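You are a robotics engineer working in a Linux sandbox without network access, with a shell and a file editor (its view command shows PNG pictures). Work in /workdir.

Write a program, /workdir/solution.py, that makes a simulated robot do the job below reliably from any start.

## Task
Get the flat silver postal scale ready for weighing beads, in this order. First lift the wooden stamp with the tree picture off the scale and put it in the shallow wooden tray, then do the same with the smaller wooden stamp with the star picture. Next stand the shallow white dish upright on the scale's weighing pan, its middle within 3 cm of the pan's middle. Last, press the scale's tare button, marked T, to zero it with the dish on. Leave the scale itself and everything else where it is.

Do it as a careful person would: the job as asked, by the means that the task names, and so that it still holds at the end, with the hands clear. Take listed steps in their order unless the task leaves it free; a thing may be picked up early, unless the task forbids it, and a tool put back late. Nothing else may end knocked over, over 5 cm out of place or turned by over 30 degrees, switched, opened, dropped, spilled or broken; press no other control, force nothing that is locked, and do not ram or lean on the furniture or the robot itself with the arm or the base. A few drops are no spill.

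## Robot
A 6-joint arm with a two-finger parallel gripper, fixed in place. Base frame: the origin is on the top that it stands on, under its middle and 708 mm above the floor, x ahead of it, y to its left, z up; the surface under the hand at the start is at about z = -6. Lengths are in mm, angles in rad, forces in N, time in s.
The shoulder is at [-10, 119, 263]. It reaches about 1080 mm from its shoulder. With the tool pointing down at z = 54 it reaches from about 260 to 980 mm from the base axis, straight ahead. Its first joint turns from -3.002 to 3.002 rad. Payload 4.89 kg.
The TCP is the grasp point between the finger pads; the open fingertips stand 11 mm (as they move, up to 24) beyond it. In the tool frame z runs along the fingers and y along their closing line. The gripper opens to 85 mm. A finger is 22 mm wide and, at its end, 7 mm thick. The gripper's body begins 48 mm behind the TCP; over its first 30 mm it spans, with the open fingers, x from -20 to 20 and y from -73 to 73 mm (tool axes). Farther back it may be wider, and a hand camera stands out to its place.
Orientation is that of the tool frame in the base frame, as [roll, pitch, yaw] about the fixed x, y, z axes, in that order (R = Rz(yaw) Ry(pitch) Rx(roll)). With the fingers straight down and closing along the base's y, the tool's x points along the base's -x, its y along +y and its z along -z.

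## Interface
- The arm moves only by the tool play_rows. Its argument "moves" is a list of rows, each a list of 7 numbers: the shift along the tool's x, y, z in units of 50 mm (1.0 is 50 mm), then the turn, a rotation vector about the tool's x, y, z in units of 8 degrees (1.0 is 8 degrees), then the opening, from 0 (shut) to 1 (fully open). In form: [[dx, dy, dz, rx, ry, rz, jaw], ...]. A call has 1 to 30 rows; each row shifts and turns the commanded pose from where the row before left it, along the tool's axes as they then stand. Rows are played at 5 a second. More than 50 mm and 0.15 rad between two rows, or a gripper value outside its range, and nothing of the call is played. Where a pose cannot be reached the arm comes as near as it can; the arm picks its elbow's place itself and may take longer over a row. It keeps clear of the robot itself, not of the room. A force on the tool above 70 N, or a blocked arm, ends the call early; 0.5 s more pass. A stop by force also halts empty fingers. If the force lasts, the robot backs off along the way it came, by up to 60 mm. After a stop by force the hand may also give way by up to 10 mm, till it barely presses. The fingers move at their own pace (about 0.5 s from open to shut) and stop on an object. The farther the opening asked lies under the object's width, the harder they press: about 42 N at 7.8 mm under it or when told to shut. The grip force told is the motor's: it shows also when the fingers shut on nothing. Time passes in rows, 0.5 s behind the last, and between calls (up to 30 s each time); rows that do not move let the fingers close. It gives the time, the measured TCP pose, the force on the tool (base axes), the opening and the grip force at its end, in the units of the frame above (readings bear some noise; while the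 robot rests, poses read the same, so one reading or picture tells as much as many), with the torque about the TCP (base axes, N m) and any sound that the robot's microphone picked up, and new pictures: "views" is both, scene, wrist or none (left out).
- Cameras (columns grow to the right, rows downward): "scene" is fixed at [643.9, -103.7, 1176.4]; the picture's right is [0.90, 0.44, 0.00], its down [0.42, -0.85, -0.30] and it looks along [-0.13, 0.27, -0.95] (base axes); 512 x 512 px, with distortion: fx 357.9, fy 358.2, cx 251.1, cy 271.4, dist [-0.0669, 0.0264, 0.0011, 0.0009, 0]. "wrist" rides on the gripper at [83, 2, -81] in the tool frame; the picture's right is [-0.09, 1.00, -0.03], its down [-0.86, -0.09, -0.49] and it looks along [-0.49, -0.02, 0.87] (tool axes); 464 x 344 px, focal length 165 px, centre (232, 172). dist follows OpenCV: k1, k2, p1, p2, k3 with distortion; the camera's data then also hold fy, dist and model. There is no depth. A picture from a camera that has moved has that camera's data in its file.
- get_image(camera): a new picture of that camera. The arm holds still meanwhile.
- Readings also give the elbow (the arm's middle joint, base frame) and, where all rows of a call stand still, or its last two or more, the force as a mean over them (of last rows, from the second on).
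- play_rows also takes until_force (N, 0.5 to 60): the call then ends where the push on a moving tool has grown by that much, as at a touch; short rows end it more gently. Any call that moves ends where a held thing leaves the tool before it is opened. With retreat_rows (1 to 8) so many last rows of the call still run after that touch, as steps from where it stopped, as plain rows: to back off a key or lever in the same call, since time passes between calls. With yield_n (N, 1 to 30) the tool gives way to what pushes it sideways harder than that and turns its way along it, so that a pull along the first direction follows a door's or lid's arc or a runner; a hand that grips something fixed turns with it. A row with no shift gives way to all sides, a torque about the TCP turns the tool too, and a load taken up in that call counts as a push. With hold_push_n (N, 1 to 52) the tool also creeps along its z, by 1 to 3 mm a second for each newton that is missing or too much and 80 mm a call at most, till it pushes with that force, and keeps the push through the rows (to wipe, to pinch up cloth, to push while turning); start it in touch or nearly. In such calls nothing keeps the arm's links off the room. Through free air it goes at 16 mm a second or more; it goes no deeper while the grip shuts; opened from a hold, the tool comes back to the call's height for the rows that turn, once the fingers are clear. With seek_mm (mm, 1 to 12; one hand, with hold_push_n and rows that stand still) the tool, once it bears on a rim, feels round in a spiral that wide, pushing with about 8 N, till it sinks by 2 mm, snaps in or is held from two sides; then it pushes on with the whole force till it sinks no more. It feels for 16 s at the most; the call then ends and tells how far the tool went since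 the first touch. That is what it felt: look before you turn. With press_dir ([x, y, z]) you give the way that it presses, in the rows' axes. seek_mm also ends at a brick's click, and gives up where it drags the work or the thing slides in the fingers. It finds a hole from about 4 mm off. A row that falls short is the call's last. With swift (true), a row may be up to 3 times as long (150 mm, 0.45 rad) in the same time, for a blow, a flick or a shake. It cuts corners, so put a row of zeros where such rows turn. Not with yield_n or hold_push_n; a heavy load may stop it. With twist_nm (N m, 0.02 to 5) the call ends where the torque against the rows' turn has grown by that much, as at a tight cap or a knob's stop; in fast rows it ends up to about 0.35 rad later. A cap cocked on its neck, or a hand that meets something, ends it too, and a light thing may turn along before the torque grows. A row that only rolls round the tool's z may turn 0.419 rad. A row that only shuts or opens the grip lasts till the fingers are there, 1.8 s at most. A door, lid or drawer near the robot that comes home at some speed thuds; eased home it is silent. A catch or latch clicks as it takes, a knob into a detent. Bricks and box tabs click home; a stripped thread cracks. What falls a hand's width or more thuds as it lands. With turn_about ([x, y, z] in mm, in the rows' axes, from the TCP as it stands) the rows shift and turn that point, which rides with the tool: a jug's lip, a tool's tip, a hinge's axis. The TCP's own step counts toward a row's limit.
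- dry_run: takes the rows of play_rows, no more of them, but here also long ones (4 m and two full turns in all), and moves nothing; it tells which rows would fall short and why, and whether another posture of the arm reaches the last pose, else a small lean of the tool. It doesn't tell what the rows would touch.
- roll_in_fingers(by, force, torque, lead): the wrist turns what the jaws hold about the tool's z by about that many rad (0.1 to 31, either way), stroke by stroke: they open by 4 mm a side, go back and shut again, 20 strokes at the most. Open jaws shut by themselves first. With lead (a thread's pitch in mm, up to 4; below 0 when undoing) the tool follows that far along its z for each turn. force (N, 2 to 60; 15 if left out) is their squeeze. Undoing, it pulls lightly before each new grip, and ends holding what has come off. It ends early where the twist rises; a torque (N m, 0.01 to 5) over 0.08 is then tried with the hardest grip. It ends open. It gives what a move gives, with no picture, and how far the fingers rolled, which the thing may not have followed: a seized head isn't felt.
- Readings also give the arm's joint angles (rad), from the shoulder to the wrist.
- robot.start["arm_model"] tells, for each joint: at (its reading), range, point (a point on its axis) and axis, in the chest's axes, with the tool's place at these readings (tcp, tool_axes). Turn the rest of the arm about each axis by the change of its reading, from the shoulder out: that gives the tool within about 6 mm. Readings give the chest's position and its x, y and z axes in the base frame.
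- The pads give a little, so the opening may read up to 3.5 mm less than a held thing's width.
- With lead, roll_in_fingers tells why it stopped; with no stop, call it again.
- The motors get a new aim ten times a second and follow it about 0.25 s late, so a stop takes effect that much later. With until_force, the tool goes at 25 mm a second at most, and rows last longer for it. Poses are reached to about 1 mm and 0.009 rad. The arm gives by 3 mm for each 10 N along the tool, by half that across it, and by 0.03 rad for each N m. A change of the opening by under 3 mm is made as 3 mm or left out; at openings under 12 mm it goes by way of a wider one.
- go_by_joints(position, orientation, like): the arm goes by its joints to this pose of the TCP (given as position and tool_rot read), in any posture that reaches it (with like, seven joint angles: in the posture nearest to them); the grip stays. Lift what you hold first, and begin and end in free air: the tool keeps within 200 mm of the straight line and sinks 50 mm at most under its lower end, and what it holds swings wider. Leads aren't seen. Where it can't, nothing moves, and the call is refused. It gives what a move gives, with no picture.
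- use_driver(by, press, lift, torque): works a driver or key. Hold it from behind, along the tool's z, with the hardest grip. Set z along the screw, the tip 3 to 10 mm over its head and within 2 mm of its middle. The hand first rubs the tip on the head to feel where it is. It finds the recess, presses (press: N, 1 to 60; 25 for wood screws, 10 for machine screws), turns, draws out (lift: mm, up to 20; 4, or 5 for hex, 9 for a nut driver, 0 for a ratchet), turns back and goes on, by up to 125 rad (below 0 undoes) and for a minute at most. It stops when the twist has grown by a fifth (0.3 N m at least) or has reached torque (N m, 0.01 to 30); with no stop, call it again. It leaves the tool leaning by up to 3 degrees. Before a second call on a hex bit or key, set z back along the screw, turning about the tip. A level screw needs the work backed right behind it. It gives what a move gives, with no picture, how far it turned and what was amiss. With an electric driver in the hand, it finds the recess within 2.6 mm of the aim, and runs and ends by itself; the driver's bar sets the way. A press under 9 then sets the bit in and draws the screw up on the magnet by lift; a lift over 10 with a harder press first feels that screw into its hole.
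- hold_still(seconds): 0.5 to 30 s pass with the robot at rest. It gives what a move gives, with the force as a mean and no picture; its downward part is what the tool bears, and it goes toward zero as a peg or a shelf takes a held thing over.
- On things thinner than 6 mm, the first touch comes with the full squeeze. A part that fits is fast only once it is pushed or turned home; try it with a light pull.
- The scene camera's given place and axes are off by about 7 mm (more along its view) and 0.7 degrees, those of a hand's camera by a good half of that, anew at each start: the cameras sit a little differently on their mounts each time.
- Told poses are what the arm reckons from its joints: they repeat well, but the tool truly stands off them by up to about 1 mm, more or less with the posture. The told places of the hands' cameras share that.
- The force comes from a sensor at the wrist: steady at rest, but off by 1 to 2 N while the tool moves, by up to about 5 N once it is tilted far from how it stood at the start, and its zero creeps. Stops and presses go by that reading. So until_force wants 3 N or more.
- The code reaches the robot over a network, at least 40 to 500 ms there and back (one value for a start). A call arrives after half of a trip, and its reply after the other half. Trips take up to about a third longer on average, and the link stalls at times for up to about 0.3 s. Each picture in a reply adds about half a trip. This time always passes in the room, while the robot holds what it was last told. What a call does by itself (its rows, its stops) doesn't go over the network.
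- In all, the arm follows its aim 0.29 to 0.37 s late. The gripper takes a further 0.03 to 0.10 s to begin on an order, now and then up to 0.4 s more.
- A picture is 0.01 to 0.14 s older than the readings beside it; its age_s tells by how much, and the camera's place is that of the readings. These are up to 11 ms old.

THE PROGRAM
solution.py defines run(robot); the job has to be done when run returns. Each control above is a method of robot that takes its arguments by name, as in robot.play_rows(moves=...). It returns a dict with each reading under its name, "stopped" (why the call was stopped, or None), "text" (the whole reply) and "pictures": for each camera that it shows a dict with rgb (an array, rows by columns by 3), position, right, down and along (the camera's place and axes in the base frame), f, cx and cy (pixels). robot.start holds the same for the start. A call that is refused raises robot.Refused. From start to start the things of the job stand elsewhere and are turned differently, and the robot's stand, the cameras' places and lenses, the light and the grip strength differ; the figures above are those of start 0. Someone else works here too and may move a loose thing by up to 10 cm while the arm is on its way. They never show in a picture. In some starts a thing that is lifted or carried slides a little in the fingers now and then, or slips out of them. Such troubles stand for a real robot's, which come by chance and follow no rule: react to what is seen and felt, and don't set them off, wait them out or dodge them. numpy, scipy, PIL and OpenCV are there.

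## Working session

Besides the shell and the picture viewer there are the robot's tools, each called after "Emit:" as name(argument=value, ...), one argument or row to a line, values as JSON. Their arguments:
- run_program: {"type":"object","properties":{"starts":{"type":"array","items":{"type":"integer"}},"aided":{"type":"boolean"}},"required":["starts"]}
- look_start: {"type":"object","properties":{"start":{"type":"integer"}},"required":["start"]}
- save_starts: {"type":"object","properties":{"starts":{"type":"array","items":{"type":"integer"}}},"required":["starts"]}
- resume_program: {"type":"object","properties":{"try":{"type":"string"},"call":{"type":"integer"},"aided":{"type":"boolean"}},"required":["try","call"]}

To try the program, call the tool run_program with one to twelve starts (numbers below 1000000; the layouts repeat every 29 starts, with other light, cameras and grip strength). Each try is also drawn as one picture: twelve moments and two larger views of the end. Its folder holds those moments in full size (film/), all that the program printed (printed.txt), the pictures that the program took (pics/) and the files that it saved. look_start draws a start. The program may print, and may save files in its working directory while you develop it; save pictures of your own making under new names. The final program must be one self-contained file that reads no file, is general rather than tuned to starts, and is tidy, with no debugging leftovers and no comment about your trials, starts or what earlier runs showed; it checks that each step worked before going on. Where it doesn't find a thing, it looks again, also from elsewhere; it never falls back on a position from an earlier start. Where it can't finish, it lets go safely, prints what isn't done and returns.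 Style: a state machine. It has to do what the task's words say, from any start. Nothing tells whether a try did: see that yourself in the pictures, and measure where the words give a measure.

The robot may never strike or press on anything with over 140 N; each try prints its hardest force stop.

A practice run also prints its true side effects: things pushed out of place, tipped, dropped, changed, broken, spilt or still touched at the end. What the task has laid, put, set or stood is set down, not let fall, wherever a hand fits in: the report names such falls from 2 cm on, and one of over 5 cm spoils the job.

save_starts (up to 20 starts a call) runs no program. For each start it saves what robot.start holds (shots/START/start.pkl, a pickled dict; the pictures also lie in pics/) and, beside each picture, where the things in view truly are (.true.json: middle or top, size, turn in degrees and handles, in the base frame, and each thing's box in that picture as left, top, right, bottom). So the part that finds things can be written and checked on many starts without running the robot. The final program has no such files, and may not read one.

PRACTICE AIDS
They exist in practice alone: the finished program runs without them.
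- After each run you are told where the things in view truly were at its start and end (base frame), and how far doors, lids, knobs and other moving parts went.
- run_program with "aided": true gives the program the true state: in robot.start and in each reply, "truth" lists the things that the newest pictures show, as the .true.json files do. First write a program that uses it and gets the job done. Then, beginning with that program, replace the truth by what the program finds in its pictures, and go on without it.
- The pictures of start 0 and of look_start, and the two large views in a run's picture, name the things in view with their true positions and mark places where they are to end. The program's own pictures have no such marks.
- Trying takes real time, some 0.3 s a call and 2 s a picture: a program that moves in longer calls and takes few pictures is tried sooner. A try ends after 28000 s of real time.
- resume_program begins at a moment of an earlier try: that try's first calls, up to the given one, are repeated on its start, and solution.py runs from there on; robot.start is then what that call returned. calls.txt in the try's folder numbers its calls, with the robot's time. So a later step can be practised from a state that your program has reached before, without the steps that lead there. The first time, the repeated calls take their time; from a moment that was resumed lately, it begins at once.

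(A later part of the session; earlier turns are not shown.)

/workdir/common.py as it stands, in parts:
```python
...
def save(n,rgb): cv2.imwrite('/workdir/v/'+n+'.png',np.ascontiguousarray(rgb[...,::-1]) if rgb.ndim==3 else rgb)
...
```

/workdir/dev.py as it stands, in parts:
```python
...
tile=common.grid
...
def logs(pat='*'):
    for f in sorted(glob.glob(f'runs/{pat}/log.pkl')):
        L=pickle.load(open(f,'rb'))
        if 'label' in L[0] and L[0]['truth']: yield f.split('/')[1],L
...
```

```bash
cd /workdir && cat src/p3a_view.py src/p3b_figure.py src/p3c_things.py src/p9_log.py src/p9_drop.py dev.py summ.py ed.py
```

```text
# --------------------------------------------------------------------------- cameras

TONES = np.float32([(1 / 3, 1 / 3, 1 / 3),  # lightness
                    (1, -1, 0),             # redness against green
                    (0.5, 0.5, -1)])        # yellowness against blue


def grid(middle, half, step=1.0, yaw=0.0):
    """A level square of points; columns run along yaw, rows to the left of it."""
    ticks = np.arange(-int(half / step), int(half / step) + 1) * step
    return middle + ticks[None, :, None] * level(yaw) + ticks[:, None, None] * level(yaw + pi / 2)


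def table_colour(rgb):
    """The colour of the white table, which makes up the brightest part of a picture."""
    pixels = cv2.blur(rgb, (5, 5))[::2, ::2].reshape(-1, 3).astype(np.float32)
    pixels = pixels[pixels.max(1) < 250]
    pale = pixels.min(1)
    return np.median(pixels[pale >= np.percentile(pale, 85)], axis=0)


def tones(rgb):
    return np.log(rgb) @ TONES.T


class View:
    """A white-balanced picture with its camera. What the hand covers is left out (NaN)."""

    def __init__(self, picture, hand=None, opening=FULL_OPENING, fix=(0,) * 6):
        self.picture, self.hand, self.opening = picture, hand, opening
        self.correct(fix)

    def corrected_camera(self, fix):
        """The camera's place and axes, shifted and turned by fix on its mount."""
        axes = np.column_stack([self.picture[name] for name in ("right", "down", "along")])
        return (self.picture["position"] + axes @ fix[:3],
                axes @ Rotation.from_rotvec(fix[3:]).as_matrix())

    def correct(self, fix):
        self.position, self.axes = self.corrected_camera(fix)
        self.rgb = self.picture["rgb"] / table_colour(self.picture["rgb"]) + np.float32(0.04)
        if self.hand is not None:
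            covered = np.zeros(self.rgb.shape[:2], np.uint8)
            for part in hand_parts(self.opening):
                corners = self.project(self.hand.p + part @ self.hand.axes.T)
                cv2.fillConvexPoly(covered, cv2.convexHull(corners.round().astype(np.int32)), 1)
            self.rgb[cv2.dilate(covered, np.ones((3, 3))) > 0] = np.nan

    def project(self, points):
        x, y, z = np.moveaxis((points - self.position) @ self.axes, -1, 0)
        x, y = np.clip([x, y] / np.maximum(z, 1e-3), -4, 4)
        camera = self.picture
        k1, k2, p1, p2, k3 = camera["dist"] if camera.get("dist") is not None else np.zeros(5)
        r2 = x * x + y * y
        stretch = 1 + r2 * (k1 + r2 * (k2 + r2 * k3)) + 2 * (p1 * y + p2 * x)
        return np.stack([camera["cx"] - 0.5 + camera["f"] * (x * stretch + p2 * r2),
                         camera["cy"] - 0.5 + camera.get("fy", camera["f"]) * (y * stretch + p1 * r2)], -1)

    def colours(self, pixels):
        return cv2.remap(self.rgb, pixels.astype(np.float32), None, cv2.INTER_LINEAR,
                         borderValue=(np.nan,) * 3)

    def tones(self, points):
        """The tones seen at a two-dimensional array of points."""
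        return tones(self.colours(self.project(points)))

    def grain(self, points):
        """The size of a pixel there."""
        return np.abs((points - self.position) @ self.axes[:, 2]) / self.picture["f"]

    def slide(self, point, z):
        """The point at height z that looks the same as this one."""
        ray = point - self.position
        return self.position + ray * (z - self.position[2]) / ray[..., 2:]


def peak_offset(before, peak, after):
    """Where the top of a parabola through three neighbouring values lies."""
    return np.clip(0.5 * (before - after) / np.minimum(before - 2 * peak + after, -1e-9), -1, 1)


def matched_marks(a, b, middle):
    """Marks that two views share, as the points of a level plane where each view shows them."""
    step, patch, reach = 1.25, 8, 22
    points = grid(middle, 320, step)
    first, second = (view.tones(points)[..., 0].astype(np.float32) for view in (a, b))
    shared = ndimage.minimum_filter(np.isfinite(first + second), 2 * patch + 9)
    shared &= ndimage.minimum_filter(np.ones_like(shared), 2 * (patch + reach) + 1, mode="constant")
    first, second = (np.nan_to_num(np.exp(light)) for light in (first, second))
    first, second = (cv2.GaussianBlur(x, (0, 0), 0.8) - cv2.GaussianBlur(x, (0, 0), 3)
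                     for x in (first, second))
    corners = cv2.goodFeaturesToTrack(first, 120, 0.03, 6, mask=shared.astype(np.uint8), blockSize=9)
    marks = []
    for col, row in [] if corners is None else corners[:, 0].astype(int):
        def around(image, half):
            return image[row - half:row + half + 1, col - half:col + half + 1]
        fit = cv2.matchTemplate(around(second, patch + reach), around(first, patch),
                                cv2.TM_CCOEFF_NORMED)
        i, j = np.unravel_index(fit.argmax(), fit.shape)
        if fit[i, j] > 0.85 and 0 < min(i, j) and max(i, j) < 2 * reach:
            shift = (j - reach + peak_offset(*fit[i, j - 1:j + 2]),
                     i - reach + peak_offset(*fit[i - 1:i + 2, j]), 0)
            marks.append((points[row, col], points[row, col] + step * np.array(shift)))
    return np.reshape(marks, (-1, 2, 3))


def robust_fit(misses, start, expected, doubt, tolerance):
    """Least squares that discounts misses beyond tolerance and stays near what is expected."""
    def residuals(x):
        m = misses(x) / tolerance
        return np.concatenate([np.sign(m) * np.sqrt(np.log1p(m * m)), (x - expected) / doubt])

    doubt = np.asarray(doubt, float)
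    return least_squares(residuals, start, x_scale=doubt, max_nfev=40).x


def mount_correction(views, middle):
    """How the hand camera truly sits, from views of one place with the hand turned differently."""
    pairs = [(a, b, matched_marks(a, b, middle)) for a in views for b in views if a is not b]

    def angles_between_rays(fix):
        angles = []
        for a, b, marks in pairs:
            (pa, axes_a), (pb, axes_b) = a.corrected_camera(fix), b.corrected_camera(fix)
            ray_a = unit(marks[:, 0] - a.position) @ a.axes @ axes_a.T
            ray_b = unit(marks[:, 1] - b.position) @ b.axes @ axes_b.T
            base = unit(pa - pb)
            spread = np.linalg.norm(np.cross([ray_a, ray_b], base), axis=(0, 2))
            angles.append(np.cross(ray_a, ray_b) @ base / spread)
        return np.concatenate(angles)

    fix = np.zeros(6)
    for tolerance in (0.01, 0.003, 0.0015):
        fix = robust_fit(angles_between_rays, fix, 0, (2, 2, 3, 0.004, 0.004, 0.004), tolerance)
    return fix


# --------------------------------------------------------------------------- finding outlines

@dataclass(frozen=True, eq=False)
class Stroke:
    """An outline on a thing's top, as points with outward normals.

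    Each tint weighs the change of tones from outside to inside so that 1 is a clear edge.
    With a drop it is a silhouette: sides that face the camera show that much lower.
    """
    points: np.ndarray
    normals: np.ndarray
    tints: np.ndarray
    drop: float = 0.0

    @staticmethod
    def along(corners, tints, depth=0.0, drop=0.0):
        """The stroke through corners, given counter-clockwise, at a depth below the top."""
        corners = np.insert(np.array(corners, float), 2, -depth, axis=1)
        sides = np.roll(corners, -1, 0) - corners
        shares = np.ceil(64 * span(sides) / span(sides).sum() - 0.01).astype(int)
        points = [corner + side * (i + 0.5) / share
                  for corner, side, share in zip(corners, sides, shares) for i in range(share)]
        normals = np.repeat(unit(np.cross(sides, UP)), shares, 0)
        return Stroke(np.array(points), normals, np.array(tints, np.float32), drop)

    def shown(self, thing, view):
        facing = dot(self.normals @ thing.axes.T, view.position - thing.at(self.points)) > 0
        return self.points - np.outer(facing, UP * self.drop)


@dataclass(frozen=True, eq=False)
class Figure:
    """What a kind of thing looks like."""
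    name: str
    extent: tuple
    strokes: list
    symmetry: float = 2 * pi
    step: float = 1.5      # of the grid on which it is looked for
    white: bool = False
    least_match: float = 0.62

    def standing(self, foot, size):
        """A guess that such a thing stands at foot."""
        return Sighting(self, foot + UP * self.extent[2] * size, 0.0, size)


@dataclass(frozen=True, eq=False)
class Sighting:
    """A thing as seen: the middle of its top, its turn, its size against the figure's."""
    figure: Figure
    top: np.ndarray
    yaw: float
    size: float
    tilt: tuple = (0.0, 0.0)
    match: float = 0.0

    @property
    def axes(self):
        turn = Rotation.from_rotvec([*self.tilt, 0]) * Rotation.from_rotvec(UP * self.yaw)
        return turn.as_matrix()

    @property
    def box(self):
        return Box(self.top, self.yaw, *np.multiply(self.figure.extent, self.size))

    @property
    def sure(self):
        return self.match > self.figure.least_match

    def at(self, points):
        return self.top + self.size * np.asarray(points) @ self.axes.T

    def shift_from(self, other):
        """How far its edge has moved since another sighting."""
        turn = wrap(self.yaw - other.yaw, self.figure.symmetry) if self.figure.symmetry else 0
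        return span(self.top - other.top) + abs(turn) * self.box.length / 2


def overall(scores):
    """One score from those of a figure's strokes; the worst counts most."""
    return (np.mean(scores, 0) + np.min(scores, 0)) / 2


def edge_field(image, width, tints):
    """The edges of a top view as complex numbers, up to 1 long, that point out of the tint.

    For several tints the angles are doubled, so that either way counts alike.
    """
    rows, cols = np.gradient(image @ tints.T, axis=(0, 1))
    edges = np.nan_to_num(-cols - 1j * rows)
    edges = np.take_along_axis(edges, np.abs(edges).argmax(-1)[..., None], -1)[..., 0] * width
    return (edges / np.sqrt(np.abs(edges) ** 2 + 0.5)) ** min(len(tints), 2)


def whiteness(image, width):
    """The share of white or light grey around each point of a top view."""
    white = (np.abs(image - (-0.3, 0, 0.04)) < (0.9, 0.11, 0.2)).all(-1)
    return ndimage.uniform_filter(white.astype(np.float32), width)


def candidates(guess, view, reach, count=4):
    """The likeliest places of a thing within reach of a guess, at its height and size."""
    figure = guess.figure
    step = max(figure.step, reach / 260)
    rim = int(0.75 * max(figure.extent) * guess.size / step) + 1
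    points = grid(guess.top, reach + rim * step, step)
    image = cv2.GaussianBlur(view.tones(points), (3, 3), 0.8)
    width = 2.5 * np.hypot(1, view.grain(points) / step)

    def pairs(field):
        return np.dstack([field.real, field.imag]).astype(np.float32)

    def score(stroke, field, yaw):
        turned = replace(guess, yaw=yaw)
        marks = view.slide(turned.at(stroke.shown(turned, view)), guess.top[2]) - guess.top
        cols, rows, _ = np.clip(marks.T / step, -rim, rim).round().astype(int) + rim
        kernel = np.zeros((2 * rim + 1,) * 2, complex)
        angles = (bearing(stroke.normals) + yaw) * min(len(stroke.tints), 2)
        np.add.at(kernel, (rows, cols), np.exp(1j * angles) / len(angles))
        return cv2.matchTemplate(field, pairs(kernel), cv2.TM_CCORR)

    fields = [(stroke, pairs(edge_field(image, width, stroke.tints))) for stroke in figure.strokes]
    yaws = np.linspace(0, figure.symmetry, int(figure.symmetry * rim / 3) + 1, endpoint=False)
    scores = np.array([overall([score(*field, yaw) for field in fields]) for yaw in yaws])
    if figure.white:
        scores *= np.minimum(1.3 * whiteness(image, rim)[rim:-rim, rim:-rim], 1)
    peaks = np.argwhere((scores == ndimage.maximum_filter(scores, 5, mode="wrap")) & (scores > 0.2))
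    peaks = peaks[np.argsort(-scores[tuple(peaks.T)])[:count]]
    return [replace(guess, top=points[i + rim, j + rim], yaw=yaws[turn], match=scores[turn, i, j])
            for turn, i, j in peaks]


def edges_near(thing, stroke, view, reach):
    """The edges that a view shows within reach of a stroke.

    Gives the stroke's points in view, their normals in the picture, the edges' pixels
    and their contrast.
    """
    points = stroke.shown(thing, view)
    pixels = view.project(thing.at(points))
    tangents = view.project(thing.at(points + np.cross(UP, stroke.normals))) - pixels
    normals = unit(tangents[:, ::-1] * (-1, 1))
    reach = min(reach / view.grain(thing.top), 30) + 1.5
    steps = np.arange(-int(2 * reach) - 6, int(2 * reach) + 7) / 2
    across = pixels[:, None] + normals[:, None] * steps[:, None]
    profiles = sum(view.colours(across + side * unit(tangents)[:, None]) for side in (-1, 0, 1))
    windows = np.lib.stride_tricks.sliding_window_view(profiles, 13, axis=1)
    steps, weights = steps[6:-6], stroke.tints @ TONES

    contrast = (np.log(windows[..., 4] / windows[..., 8]) @ weights.T).max(-1)
    in_view = np.isfinite(contrast[:, len(steps) // 2])
    contrast = np.nan_to_num(contrast)
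    peaks = np.maximum(contrast, 0) * (contrast == ndimage.maximum_filter1d(contrast, 3))
    best = np.arange(len(points)), (np.tanh(peaks / 2) / (1 + (steps / reach) ** 2)).argmax(1)

    window = windows[best] / windows[best].mean(-1, keepdims=True)
    slope = np.nan_to_num(weights @ (window[..., :-2] - window[..., 2:])).max(1)
    slope = np.maximum(slope, 1e-3) ** 3
    offsets = steps[best[1]] + slope @ np.linspace(-2.5, 2.5, 11) / slope.sum(1)
    return [x[in_view] for x in (points, normals, pixels + normals * offsets[:, None], peaks[best])]


def agreement(thing, view):
    """How well a view bears out a sighting, from 0 to 1."""
    scores = []
    for stroke in thing.figure.strokes:
        points, normals, edges, contrast = edges_near(thing, stroke, view, 0)
        misses = dot(view.project(thing.at(points)) - edges, normals)
        fits = np.minimum(contrast, 1) / (1 + (misses / 1.3) ** 4)
        scores.append(fits.sum() / max(len(fits), 0.4 * len(stroke.points)))
    return overall(scores)


def refined(thing, views, reach, rise=0.3, growth=0.005, tilt=0.002):
    """Fit a sighting to the edges in some views; height, size and tilt may be off by so much."""
    def varied(x):
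        return replace(thing, top=x[:3], yaw=x[3], size=x[4], tilt=tuple(x[5:]))

    def misses(x):
        moved = varied(x)
        return np.concatenate([dot(view.project(moved.at(points)) - edges, normals)[contrast > 0.5]
                               for view, points, normals, edges, contrast in marks])

    x = expected = np.array([*thing.top, thing.yaw, thing.size, *thing.tilt])
    for part, tolerance in ((1, 2.5), (0.6, 1.5), (0.3, 0.8), (0, 0.6)):
        marks = [(view, *edges_near(varied(x), stroke, view, reach * part))
                 for view in views for stroke in thing.figure.strokes]
        x = robust_fit(misses, x, expected, (20, 20, rise, 0.3, growth, tilt, tilt), tolerance)
    return replace(varied(x), match=np.median([agreement(varied(x), view) for view in views]))


def best(sightings, guess):
    """The best of some sightings; if there are none, the guess, as unsure."""
    return max(sightings, key=lambda thing: thing.match, default=replace(guess, match=0.0))


def locate(guess, view, reach, **doubts):
    """The sighting within reach of a guess that fits a view best."""
    places = candidates(guess, view, reach)
    found = [refined(place, [view], 3 * guess.figure.step, **doubts)
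             for place in places if place.match > 0.8 * places[0].match]
    return best(found, guess)


def updated(thing, view):
    """The thing as a view shows it now; as it was, if the view doesn't show it."""
    now = locate(thing, view, 120)
    return now if now.sure else thing


# --------------------------------------------------------------------------- the things

def rectangle(length, width, middle=(0, 0)):
    return np.array([(1, -1), (1, 1), (-1, 1), (-1, -1)]) * (length / 2, width / 2) + middle


def circle(radius, middle=(0, 0)):
    return radius * level(np.linspace(0, 2 * pi, 64, endpoint=False))[:, :2] + middle


def mirrored(right_half):
    return right_half + [(-x, y) for x, y in right_half[::-1] if x]


def wooden_top(length, width):
    return Stroke.along(rectangle(length, width), [(6, 0, 0), (0, 0, 8)])


TREE = Figure("tree stamp", (53, 59, 22), [wooden_top(53, 59), Stroke.along(mirrored(
    [(19.5, -18.2), (7.5, -6.4), (15.5, -6.3), (5.5, 4.6), (11, 4.7), (0, 23)]), [(-1, -6, 0)])])
STAR = Figure("star stamp", (35, 35, 22), [wooden_top(35, 35), Stroke.along(mirrored(
    [(0, -7.6), (8.5, -12), (5.7, -2.2), (11.8, 4), (3, 3.8), (0, 13)]), [(0, 0, 8)])])
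OTHER_STAMP = Figure("stamp", (47, 47, 22), [
    Stroke.along(rectangle(47, 47), [(5, 0, 0)])], symmetry=pi / 2, least_match=0.85)

PAN, DISPLAY, BUTTON = (0, 17, 0), (0, -79.5, 0), (51.3, -79.5, 2)
SCALE = Figure("scale", (157, 203, 17), [
    Stroke.along(rectangle(155, 200.5), [(6, 0, 0), (-6, 0, 0)]),
    Stroke.along(rectangle(55, 22, DISPLAY[:2]), [(0, -25, 12)]),
    Stroke.along(circle(8, BUTTON[:2]), [(-4, 0, 0)], depth=-1)], step=2.5)

TRAY = Figure("tray", (277, 185, 26), [
    Stroke.along(rectangle(275.5, 183.5), [(0, 5, 3)], depth=1.2, drop=22)],
    symmetry=pi, step=6, least_match=0.8)
DISH = Figure("dish", (91, 91, 29), [
    Stroke.along(circle(46.2), [(14, 0, 0), (-14, 0, 0)], depth=2)],
    symmetry=0, step=2, white=True, least_match=0.7)


def tray_inside(tray):
    box, walls = tray.box, 15 * tray.size
    return replace(box, length=box.length - walls, width=box.width - walls, height=20 * tray.size)


def tray_walls(tray):
    thickness = 7.5 * tray.size
    return [replace(side, top=side.top + level(side.yaw) * (side.length - thickness) / 2,
                    length=thickness) for side in map(tray.box.quarter_turned, range(4))]


def stamps_in(tray, views):
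    """The stamps of any kind that lie in the tray."""
    inside = tray_inside(tray)
    guess = OTHER_STAMP.standing(inside.foot, tray.size)
    found = [refined(place, views, 5, growth=0.05)
             for place in candidates(guess, views[-1], inside.length / 2, count=10)
             if inside.beside(place.box.outline(1)).max() < 4]
    return [stamp for stamp in found if stamp.sure]


def things_beside(tray, view):
    """Columns around tall, strongly coloured things, such as a mug or a bottle, near the tray."""
    points = grid(tray.box.foot, 700, 4)
    _, red, yellow = np.moveaxis(view.tones(points), -1, 0)
    vivid = ((red > 0.62) | (yellow < -0.6)) & (tray.box.beside(points) > 4)
    vivid &= tray.box.beside(view.slide(points, tray.top[2])) > 4
    vivid = ndimage.binary_closing(vivid, iterations=8)
    blobs, count = ndimage.label(ndimage.binary_opening(vivid, iterations=4))
    columns = []
    for blob in range(1, count + 1):
        shadow = points[blobs == blob] - view.position
        near, far = span(shadow).min(), span(shadow).max()
        base = shadow[span(shadow) < near + 70]
        ahead = bearing(base.mean(0))
        radius = np.clip(np.ptp(base @ level(ahead + pi / 2)) / 2, 32, 50)
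        height = -shadow[0, 2] * (1 - (near + radius) / far)
        if height > 45:
            top = view.position + level(ahead) * (near + radius) + UP * (shadow[0, 2] + 1.4 * height)
            columns.append(Box(top, 0.0, 0.0, 0.0, 1.4 * height, radius))
    return columns


def shows_zero(scale, view):
    """Whether the display reads "0 g": its centred text is then too short to reach either side."""
    x, y = np.meshgrid(np.arange(-24, 24.5, 0.5), np.arange(-3, 8.0))
    light = view.tones(scale.at(np.dstack([x, y, 0 * x]) + DISPLAY))[..., 0].mean(0)
    ink = np.percentile(light, 90) - light
    inner, outer = np.abs(x[0]) < 13, np.abs(np.abs(x[0]) - 18) < 2
    return ink[inner].mean() > max(0.1, 1.8 * ink[outer].mean())




class _Logged:
    def __init__(s, robot):
        s._r = robot; s.log = []; s.notes = []; s.truth = {}; s.fresh = []; s.label = 'START'; s.reply = robot.start; s._note(robot.start)
    def _note(s, r, k={}):
        if 'position' in r: s.reply = r
        for t in r.get('truth') or []:
            s.truth[t['name'], 'top' if 'top' in t else 'centre'] = t
        if r.get('pictures'): s.fresh = [t['name'] for t in r.get('truth') or []]
        if r.get('heard') or r.get('stopped') or 'until_force' in k or s.label == 'PRESS_TARE' and 'position' in r: s.notes.append(f"   reply heard={r.get('heard')} stopped={str(r.get('stopped'))[:40]} z={r['position'][2]:.1f} F={np.round(r['contact_force'])} w={r['gripper_width']}")
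        for c, p in (r.get('pictures') or {}).items():
            s.log.append(dict(label=s.label, camera=c, pic=p, truth=dict(s.truth), fresh=s.fresh, reply={k: v for k, v in s.reply.items() if k not in ('pictures', 'truth', 'text')}))
        return r
    def __getattr__(s, n):
        a = getattr(s._r, n)
        return a if n in ('start', 'Refused') else lambda **k: s._note(a(**k), k)
def _err(r, s):
    o = f"{s.figure.name[:5]} m{s.match:.2f} t{np.degrees(np.hypot(*s.tilt)):.0f}"
    T = r.truth
    try:
        k = T['wooden stamp tray', 'top']['size'][0] / 262
        if s.figure is SCALE: t = T['postal scale pan', 'top']; d = s.at(PAN) - t['top']
        elif s.figure is TRAY: t = T['wooden stamp tray', 'top']; d = s.top - UP * 20 * k - t['top']
        else: t = T[{'dish': 'bead dish'}.get(s.figure.name, s.figure.name), 'centre']; d = s.at((0, 0, -s.figure.extent[2] / 2)) - t['centre']; o += f"/{t['tilt']}"
        return o + f" err {d[0]:.1f} {d[1]:.1f} {d[2]:.1f} y{np.degrees(wrap(s.yaw - radians(t['yaw']), s.figure.symmetry or 1e-9)):.1f} k{s.size / k:.3f}"
    except KeyError: return o + f" at {s.top.round()}"
_run = run
def run(robot):
    import pickle, traceback
    r = _Logged(robot); G = globals(); old = {}
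    def state(name):
        f = old[name] = getattr(Job, name)
        def g(job):
            r.label = name.upper(); r.notes.append(f"{r.label} #{len(r.log)} t={r.reply['t']:.0f}")
            out = f(job)
            if name == 'find_scale' and job.scale: np.save('fix.npy', job.fix); r.notes.append(' = ' + _err(r, job.scale))
            if name == 'find_tray' and job.tray: r.notes.append(' = ' + _err(r, job.tray) + f' clutter {[(round(b.height), round(b.rounding)) for b in job.clutter]}')
            if name in ('find_dish', 'check_dish'): r.notes.append(' = ' + _err(r, job.dish))
            if name == 'find_stamp' and job.stamps: r.notes.append(' = ' + _err(r, job.stamps[0]))
            return out
        setattr(Job, name, g)
    for st in list(State)[:-1]: state(st.name.lower())
    state('after_slip')
    lo, pt = locate, plan_tray
    def locate2(guess, view, reach, **k):
        s = lo(guess, view, reach, **k); r.notes.append(f"   #{len(r.log) - 1} " + _err(r, s)); return s
    def plan2(*a):
        o = pt(*a); r.notes.append(f"   room {o[0]:.1f} z {a[3][0].pose(o[1], o[2]).p[2]:.1f}"); return o
    G['locate'], G['plan_tray'] = locate2, plan2
    try: _run(r)
    finally:
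        G['locate'], G['plan_tray'] = lo, pt
        for n, f in old.items(): setattr(Job, n, f)
        pickle.dump(r.log, open('log.pkl', 'wb')); open('notes.txt', 'w').write('\n'.join(r.notes) + '\n')
import os as _os
_rng = np.random.default_rng(int.from_bytes(_os.urandom(4), 'little'))
_left = {}
def _play(s, **k):
    m = [list(x) for x in k['moves']]; w = s.reply['gripper_width']
    if len(k) == 1 and m[0][6] == 0 and w > 2 and s.label in ('CARRY_STAMP', 'PLACE_STAMP', 'PLACE_DISH'):
        key = 'dish' if w < 15 else 'star' if w < 46 else 'tree'
        _left.setdefault(key, _rng.uniform(20, 260) if key == 'dish' else _rng.uniform(40, 760))
        for i, row in enumerate(m):
            _left[key] -= 50 * np.linalg.norm(row[:3])
            if _left[key] < 0:
                _left[key] = 1e9; o = min((w + (25 if key == 'dish' else 6)) / 85, 1)
                k['moves'] = (m[:i] + [x[:6] + [o] for x in (m[i:] + [[0] * 7] * 3)[:3]])[:29] + [[0] * 7]
                s.notes.append('INJECT ' + key); break
    return s._note(s._r.play_rows(**k), k)
_Logged.play_rows = _play
from common import *
import common,time,types,warnings,sys
tile=common.grid
np.set_printoptions(precision=2,suppress=True,linewidth=170)
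for n in ('p0_head','p1_geom','p2_arm','p3a_view','p3b_figure','p3c_things','p4_plan'):
    if os.path.exists(f'src/{n}.py'): exec(compile(open(f'src/{n}.py').read(),f'src/{n}.py','exec'))
def logs(pat='*'):
    for f in sorted(glob.glob(f'runs/{pat}/log.pkl')):
        L=pickle.load(open(f,'rb'))
        if 'label' in L[0] and L[0]['truth']: yield f.split('/')[1],L
def views(L,fix=None):
    W=[l for l in L if l['camera']=='wrist' and l['label'] not in ('START','SURVEY')]
    for l in W:
        l['v']=View(l['pic'],Pose.of(l['reply']['position'],Rotation.from_euler('xyz',l['reply']['tool_rot']).as_matrix()),l['reply']['gripper_width'])
        if fix is not None:l['v'].correct(fix)
    return W
def tbox(t): return Box(at_height(t['centre'],t['foot_top_z'][1]),radians(t['yaw']),*t['size'])
def ttray(t):
    k=t['size'][0]/262;return Box(np.array(t['top'])+UP*20*k,radians(t['yaw']),277*k,185*k,26*k)
def u8(x,g=200): return np.where(np.isnan(x),np.array([255,0,255]) if x.ndim==3 else 0,np.clip(x*g,0,255)).astype(np.uint8)
def fixed(n,L):
    f=f'runs/{n}/fix.npy'
    if not os.path.exists(f):
        W=views(L);pan=np.array(W[-1]['truth']['postal scale pan','top']['top'])
        np.save(f,mount_correction([l['v'] for l in W if l['label']=='FIND_SCALE'],pan+UP*5))
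    return views(L,np.load(f))
View.sample=lambda s,p:s.colours(s.project(p))
def tsight(T,name):
    p=T['postal scale pan','top'];k=T['wooden stamp tray','top']['size'][0]/262
    if name=='scale':
        y=radians(p['yaw']);return Sighting(SCALE,np.array(p['top'])-level(y+pi/2)*17*k,y,k)
    if name=='tray':
        b=ttray(T['wooden stamp tray','top']);return Sighting(TRAY,b.top,b.yaw,b.length/277)
    t=T[{'tree':'tree stamp','star':'star stamp','dish':'bead dish'}[name],'centre']
    return Sighting({'tree':TREE,'star':STAR,'dish':DISH}[name],np.array(t['centre'])+UP*t['size'][2]/2,radians(t['yaw']),k)
def struth(s):
    T={}
    for c in ('wrist','scene'):
        for t in json.load(open(f'/workdir/shots/{s}/pics/000_{c}.true.json'))['things']: T[t['name'],'top' if 'top' in t else 'centre']=t
    return T
def draw(v,*S,zoom=1,crop=None):
    im=cv2.resize(u8(v.rgb),None,fx=zoom,fy=zoom,interpolation=cv2.INTER_CUBIC)
    for s,c in zip(S,[(255,0,0),(0,255,255),(0,0,255),(0,255,0)]):
        if s is None: continue
        for st in s.figure.strokes:
            for x,y in ((v.project(s.at(st.shown(s,v)))+.5)*zoom).astype(int):
                if 0<=x<im.shape[1] and 0<=y<im.shape[0]: im[y,x]=c
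    if crop:
        x,y=(v.project(S[0].top)*zoom).astype(int);im=cv2.getRectSubPix(im,(crop|1,crop|1),(int(x),int(y)))
    return im
def err(s,t): return f"{(s.top-t.top).round(1)} y{np.degrees(wrap(s.yaw-t.yaw,s.figure.symmetry or 1e-9)):.1f} k{s.size/t.size:.3f} t{np.degrees(np.hypot(*s.tilt)):.0f} m{s.match:.2f}"
import sys,glob,re,pickle,numpy as np
NORM='FS FT AS PIS CS PLS CHS AS PIS CS PLS CHS FD AD PID PLD CHD PT CZ'
AB=dict(FIND_SCALE='FS',FIND_TRAY='FT',APPROACH_STAMP='AS',PICK_STAMP='PIS',CARRY_STAMP='CS',PLACE_STAMP='PLS',CHECK_STAMP='CHS',FIND_DISH='FD',APPROACH_DISH='AD',PICK_DISH='PID',PLACE_DISH='PLD',CHECK_DISH='CHD',PRESS_TARE='PT',CHECK_ZERO='CZ')
for f in sorted(glob.glob(f'runs/{sys.argv[1]}/notes.txt'),key=lambda f:(f[5:8],int(re.findall(r'start(\d+)',f)[0]))):
    N=open(f).read().split('\n');seq=' '.join(AB.get(l.split()[0],l.split()[0]) for l in N if l[:1].isupper())
    L=pickle.load(open(f.replace('notes.txt','log.pkl'),'rb'))
    eq=[l[3:].replace(' t0 err','') for l in N if l.startswith(' = ')]
    tl={k:max([l['truth'].get((k,'centre'),{}).get('tilt',0) for l in L]) for k in ('tree stamp','star stamp','bead dish')}
    print(f.split('/')[1][9:],'normal' if seq==NORM else seq,'pics',len(L),'room',min([float(l.split()[1]) for l in N if l.startswith('   room')] or [99]),'tilt',*tl.values(),'|',' | '.join(e.split(' clutter')[0] for e in eq[:2]))
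def sub(f,*pairs):
    f='/workdir/src/'+f;s=open(f).read()
    for a,b in zip(pairs[::2],pairs[1::2]):
        assert s.count(a)==1,(s.count(a),a);s=s.replace(a,b)
    open(f,'w').write(s)
def cut(f,a,b,new):
    f='/workdir/src/'+f;s=open(f).read();assert s.count(a)==1,a;i=s.index(a);j=s.index(b,i+1) if b else len(s)
    open(f,'w').write(s[:i]+new+s[j:])
```

```bash
cd /workdir && ls runs | tail -8; for s in 3 9; do echo == $s; tail -25 runs/016_start$s/notes.txt | cut -c1-260; tail -8 runs/016_start$s/calls.txt | cut -c1-200; done
```

```text
015_start1
015_start50
016_start11
016_start12
016_start13
016_start3
016_start6
016_start9
== 3
PICK_STAMP #10 t=45
   reply heard=None stopped=None z=37.9 F=[-2.  1. -1.] w=69.4
CARRY_STAMP #11 t=53
   #11 tray m1.00 t0 err -0.5 0.0 -0.2 y-0.4 k1.004
PLACE_STAMP #12 t=58
   #11 tree  m0.96 t1/0 err -0.2 -0.2 1.4 y0.1 k0.987
   #11 tree  m0.96 t1/0 err -0.2 -0.2 1.4 y0.1 k0.987
   room 20.0 z 31.7
INJECT tree
AFTER_SLIP #12 t=64
FIND_STAMP #12 t=64
   #13 tree  m0.84 t0/0 err 0.1 -0.8 -1.0 y-0.2 k0.995
   #13 tree  m0.85 t1/0 err -1.2 -0.8 0.3 y-0.1 k0.993
   #13 tree  m0.93 t1/0 err -0.2 -0.6 -1.0 y-0.3 k0.995
   #13 tree  m0.93 t1/0 err -0.6 -0.6 -0.3 y-0.3 k0.993
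 = star  m0.93 t0/0 err -0.2 -0.6 -0.0 y-0.5 k0.994
APPROACH_STAMP #14 t=74
   room 20.0 z 27.8
   #14 star  m0.91 t0/0 err 0.0 -0.4 -0.0 y-0.6 k0.992
PICK_STAMP #15 t=78
   reply heard=None stopped=None z=39.9 F=[-1. -0. -0.] w=51.3
CARRY_STAMP #16 t=85
INJECT star
AFTER_SLIP #16 t=92
FIND_STAMP #16 t=92
45 86.9 s play_rows
46 90.9 s play_rows
47 92.5 s hold_still
48 94.2 s play_rows
49 96.0 s play_rows
50 97.7 s hold_still
51 98.7 s play_rows
52 100.4 s hold_still
== 9
   #13 star  m0.41 t0/0 err 103.4 61.2 0.7 y75.9 k0.997
   #13 tree  m0.94 t1/0 err 0.2 -0.8 0.4 y0.1 k0.994
PICK_STAMP #14 t=78
   reply heard=None stopped=None z=43.3 F=[-0. -2. -2.] w=76.4
CARRY_STAMP #15 t=86
   #15 tray m1.00 t0 err 1.4 0.2 1.0 y-0.5 k1.008
PLACE_STAMP #16 t=92
   #15 tree  m0.93 t4/2 err -0.1 -0.2 0.5 y-0.5 k0.994
   #15 tree  m0.93 t4/2 err -0.1 -0.2 0.4 y-0.5 k0.994
   room 20.0 z 38.8
   #16 tree  m0.93 t4/2 err 0.4 -0.6 0.7 y0.2 k0.994
   #16 tree  m0.93 t4/2 err 0.4 -0.6 0.6 y0.2 k0.994
   room 20.0 z 38.8
   reply heard=None stopped=stopped in row 17: the force on the tool z=39.6 F=[-0. -2. -3.] w=60.1
CHECK_STAMP #18 t=105
   #18 tree  m0.95 t1/0 err 0.3 -0.6 -0.3 y-0.2 k0.994
APPROACH_STAMP #19 t=110
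   room 20.0 z 33.4
   #19 star  m0.93 t0/0 err 0.2 -0.3 0.7 y-0.2 k0.998
PICK_STAMP #20 t=114
   reply heard=None stopped=None z=46.1 F=[-0. -3. -2.] w=56.1
CARRY_STAMP #21 t=122
INJECT star
AFTER_SLIP #21 t=128
FIND_STAMP #21 t=128
65 122.9 s play_rows
66 126.8 s play_rows
67 128.5 s hold_still
68 130.5 s play_rows
69 132.5 s play_rows
70 134.2 s hold_still
71 135.2 s play_rows
72 136.9 s hold_still
```

```bash
cd /workdir && ls runs/016_start3 runs/016_start3/film; cat runs/016_start3/printed.txt; python - <<'E'
from dev import *
for s in (3,9):
    for n,L in logs(f'016_start{s}'):
        T=L[-1]['truth']
        print(n,T['wooden stamp tray','top'])
E
echo; grep -n -A14 "INJECT star" runs/016_start6/notes.txt | cut -c1-200; echo; grep -n -A40 "INJECT tree" runs/016_start12/notes.txt | cut -c1-200
```

```text
runs/016_start3:
calls.txt
film
film.png
fix.npy
log.pkl
notes.txt
pics
printed.txt
solution.py

runs/016_start3/film:
00_0s.png
01_10s.png
02_26s.png
03_33s.png
04_39s.png
05_51s.png
06_58s.png
07_70s.png
08_78s.png
09_84s.png
10_96s.png
11_100s.png
Stopping, as the arm can't get to where it has to be. Not done: put the star stamp in the tray; stand the dish on the pan; zero the scale.
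016_start3 {'name': 'wooden stamp tray', 'top': [977.0, 56.0, 0.0], 'size': [263.0, 171.0], 'yaw': -134.0}
016_start9 {'name': 'wooden stamp tray', 'top': [1051.0, -32.0, 5.0], 'size': [300.0, 194.0], 'yaw': -136.0}

80:INJECT star
81-AFTER_SLIP #33 t=180
82-FIND_STAMP #33 t=180
83-   #34 star  m0.71 t5/0 err 310.0 -13.5 14.7 y-131.2 k0.999
84-   #34 star  m0.72 t4/0 err 300.8 -12.8 20.1 y-131.1 k0.998
85-   #34 star  m0.58 t1/0 err 324.4 -33.1 4.0 y138.8 k0.997
86-   #34 star  m0.54 t0/0 err 219.9 78.4 46.7 y-5.5 k1.000
87-FIND_DISH #35 t=190
88-   #36 dish m0.97 t0/0 err -0.5 0.5 -0.7 y0.0 k0.997
89-   #38 dish m0.98 t1/0 err -0.3 -0.1 0.4 y-0.0 k0.997
90-   #38 dish m0.77 t10/0 err 5.9 -10.8 14.9 y-0.0 k0.997
91-   #38 dish m0.99 t4/0 err -0.5 0.2 -0.7 y0.0 k0.997
92-   #38 dish m0.62 t4/0 err -1.5 4.9 15.4 y-0.0 k0.997
93- = dish m0.98 t0/0 err -0.5 0.4 -0.5 y-0.0 k0.997
94-APPROACH_DISH #39 t=201

19:INJECT tree
20-AFTER_SLIP #11 t=60
21-FIND_STAMP #11 t=60
22-   #12 tree  m0.89 t5/6 err 0.5 -0.3 -0.3 y-0.4 k0.996
23-   #12 tree  m0.89 t6/6 err -0.8 0.5 1.3 y-0.4 k0.994
24-   #12 tree  m0.95 t5/6 err 0.8 -0.9 -0.7 y-0.7 k0.996
25-   #12 tree  m0.94 t6/6 err 0.4 -0.4 0.3 y-0.5 k0.994
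26- = tree  m0.92 t5/6 err 0.8 -0.7 -0.7 y-0.6 k0.998
27-APPROACH_STAMP #13 t=66
28-   room 18.6 z 22.0
29-   #13 star  m0.00 t0/0 err 0.2 -0.1 0.2 y0.0 k0.993
30-   #13 tree  m0.97 t5/6 err 0.8 -0.2 -0.6 y-0.4 k0.995
31-PICK_STAMP #14 t=72
32-   reply heard=None stopped=stopped in row 12: the force on the tool z=28.5 F=[1. 0. 3.] w=69.5
33-FIND_STAMP #14 t=80
34-   #15 tree  m0.88 t5/6 err 1.3 -0.3 -1.1 y-0.4 k0.996
35-   #15 tree  m0.88 t5/6 err 0.0 -0.1 0.0 y-0.3 k0.994
36-   #15 tree  m0.91 t5/6 err 1.0 -0.4 -1.5 y-0.3 k0.996
37-   #15 tree  m0.91 t6/6 err 0.6 -0.2 -0.8 y-0.3 k0.994
38- = tree  m0.89 t6/6 err 0.3 -0.2 -0.4 y-0.2 k0.993
39-APPROACH_STAMP #16 t=87
40-   room 18.8 z 22.1
41-   #16 star  m0.00 t0/0 err 0.2 -0.1 0.2 y0.0 k0.993
42-   #16 tree  m0.95 t5/6 err 0.9 -0.0 -0.4 y-0.4 k0.995
43-PICK_STAMP #17 t=94
44-   reply heard=None stopped=stopped in row 13: the force on the tool z=28.1 F=[0. 1. 3.] w=69.5
45-FIND_STAMP #17 t=101
46-   #18 tree  m0.88 t5/6 err 1.2 -0.2 -0.9 y-0.4 k0.996
47-   #18 tree  m0.88 t5/6 err -0.0 -0.0 0.1 y-0.3 k0.994
48-   #18 tree  m0.92 t5/6 err 0.9 -0.5 -1.1 y-0.6 k0.996
49-   #18 tree  m0.91 t5/6 err 0.4 -0.4 -0.4 y-0.5 k0.994
50- = tree  m0.90 t5/6 err 0.4 -0.2 -0.4 y-0.4 k0.994
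51-APPROACH_STAMP #19 t=109
52-   room 18.7 z 22.1
53-   #19 star  m0.00 t0/0 err 0.2 -0.1 0.2 y0.0 k0.993
54-   #19 tree  m0.96 t5/6 err 0.9 -0.3 -0.3 y-0.5 k0.991
55-PICK_STAMP #20 t=115
56-   reply heard=None stopped=stopped in row 12: the force on the tool z=28.2 F=[-0.  1.  2.] w=69.1
57-FIND_STAMP #20 t=123
58-   #21 tree  m0.86 t5/6 err 1.8 -0.4 -1.4 y-0.6 k0.996
59-   #21 tree  m0.86 t5/6 err 0.3 -0.1 -0.0 y-0.5 k0.994
```

```bash
cd /workdir && python - <<'E'
from dev import *
ims=[]
for n,L in logs('016_start12'):
    for i in (12,13): ims.append(cv2.resize(L[i]['pic']['rgb'],None,fx=1.4,fy=1.4))
    print(L[13]['truth']['tree stamp','centre'])
for n,L in logs('016_start6'):
    for i in (33,34): ims.append(cv2.resize(L[i]['pic']['rgb'],None,fx=1.4,fy=1.4)); print(L[i]['reply']['position'])
    print(L[34]['truth']['star stamp','centre'])
save(tile(ims,2))
E
sed -n 60,82p runs/016_start6/notes.txt; cat common.py
```

```text
{'name': 'tree stamp', 'centre': [779.0, -117.0, 5.0], 'size': [53.0, 60.0, 22.0], 'yaw': 0.0, 'tilt': 6, 'foot_top_z': [-10.0, 20.0]}
[793.1, -9.7, 95.6]
[883.4, -10.9, 77.6]
{'name': 'star stamp', 'centre': [744.0, -27.0, 7.0], 'size': [36.0, 36.0, 22.0], 'yaw': 49.0, 'tilt': 0, 'foot_top_z': [-4.0, 19.0]}
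   #26 tree  m0.93 t2/1 err -0.5 -0.7 0.7 y-0.6 k0.987
   room 20.0 z 28.4
   #27 tree  m0.90 t2/1 err -0.6 -2.3 0.9 y-0.5 k0.987
   #27 tree  m0.90 t2/1 err -0.6 -2.3 0.8 y-0.6 k0.987
   room 20.0 z 32.5
   reply heard=None stopped=stopped in row 16: the force on the tool z=37.7 F=[ 3. -0.  1.] w=53.6
CHECK_STAMP #29 t=153
   #29 tree  m0.93 t1/0 err 0.3 -1.6 0.1 y-0.3 k0.987
APPROACH_STAMP #30 t=158
   room 20.0 z 30.1
   #30 star  m0.92 t0/0 err -1.3 -0.7 0.0 y-0.5 k0.997
PICK_STAMP #31 t=162
   reply heard=None stopped=None z=41.7 F=[3. 1. 2.] w=51.2
CARRY_STAMP #32 t=169
   #32 tray m0.96 t0 err -2.0 -2.3 -0.1 y0.3 k0.995
PLACE_STAMP #33 t=174
   #32 star  m0.88 t2/0 err -0.2 -0.5 0.5 y0.4 k0.988
   #32 star  m0.88 t4/0 err 0.1 -0.6 0.7 y0.2 k0.988
   #32 tree  m0.81 t1/0 err -2.2 -1.6 0.1 y-0.9 k0.988
   room 20.0 z 30.1
INJECT star
AFTER_SLIP #33 t=180
FIND_STAMP #33 t=180
import pickle,json,glob,os,numpy as np,cv2
def load(s): return pickle.load(open(f'/workdir/shots/{s}/start.pkl','rb'))
def truth(s):
    T={}
    for c in ('wrist','scene'):
        for t in json.load(open(f'/workdir/shots/{s}/pics/000_{c}.true.json'))['things']: T[t['name']]=t
    return T
def starts(): return sorted(int(x) for x in os.listdir('/workdir/shots'))
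def save(n,rgb): cv2.imwrite('/workdir/v/'+n+'.png',np.ascontiguousarray(rgb[...,::-1]) if rgb.ndim==3 else rgb)
def grid(ims,n):
    ims=list(ims)
    while len(ims)%n: ims.append(np.zeros_like(ims[0]))
    return np.vstack([np.hstack(ims[i:i+n]) for i in range(0,len(ims),n)])
def project(pic,P):
    d=np.asarray(P,float)-pic['position']
    z=d@pic['along']; z=np.where(z>1,z,np.nan)
    x=d@pic['right']/z; y=d@pic['down']/z
    if pic.get('dist') is not None:
        k1,k2,p1,p2,k3=pic['dist']; r=x*x+y*y; g=1+r*(k1+r*(k2+r*k3))
        x,y=x*g+2*p1*x*y+p2*(r+2*x*x), y*g+p1*(r+2*y*y)+2*p2*x*y
    return np.stack([pic['cx']+pic['f']*x,pic['cy']+pic.get('fy',pic['f'])*y],-1)
def top(pic,c,half,res,z):
    n=int(2*half/res); a=(np.arange(n)-(n-1)/2)*res
    X,Y=np.meshgrid(c[0]+a,c[1]-a)
    uv=np.nan_to_num(project(pic,np.stack([X,Y,np.full_like(X,z)],-1)),nan=-99).astype(np.float32)
    return cv2.remap(pic['rgb'],uv[...,0]-.5,uv[...,1]-.5,cv2.INTER_CUBIC)
def ray(pic,uv):
    K=np.array([[pic['f'],0,pic['cx']],[0,pic.get('fy',pic['f']),pic['cy']],[0,0,1]])
    x,y=cv2.undistortPoints(np.array([[uv]],float),K,pic.get('dist'))[0,0]
    d=pic['along']+x*pic['right']+y*pic['down'];return d/np.linalg.norm(d)
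def tri(*obs):
    A=np.zeros((3,3));b=np.zeros(3)
    for p,uv in obs:
        d=ray(p,uv);M=np.eye(3)-np.outer(d,d);A+=M;b+=M@p['position']
    X=np.linalg.solve(A,b);return X.round(1),[float(np.linalg.norm(project(p,X)-uv).round(1)) for p,uv in obs]Traceback (most recent call last):
  File "<stdin>", line 9, in <module>
TypeError: save() missing 1 required positional argument: 'rgb'
```

View /workdir/v/a.png

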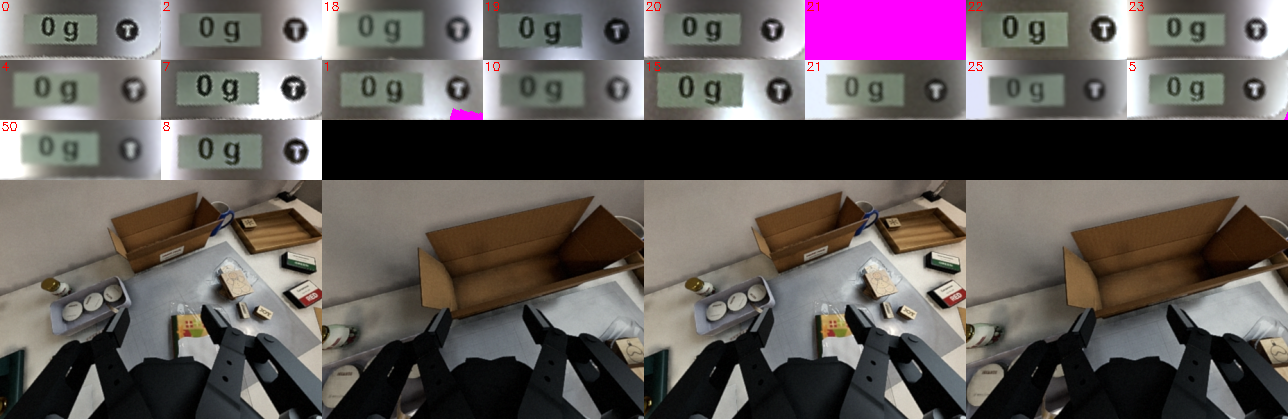

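```bash
cd /workdir && python - <<'E'
from dev import *
ims=[]
for n,L in logs('016_start12'):
    for i in (12,13): ims.append(cv2.resize(L[i]['pic']['rgb'],None,fx=1.4,fy=1.4))
for n,L in logs('016_start6'):
    for i in (33,34): ims.append(cv2.resize(L[i]['pic']['rgb'],None,fx=1.4,fy=1.4))
save('a',tile(ims,2))
E
```

```text
(no output)
```

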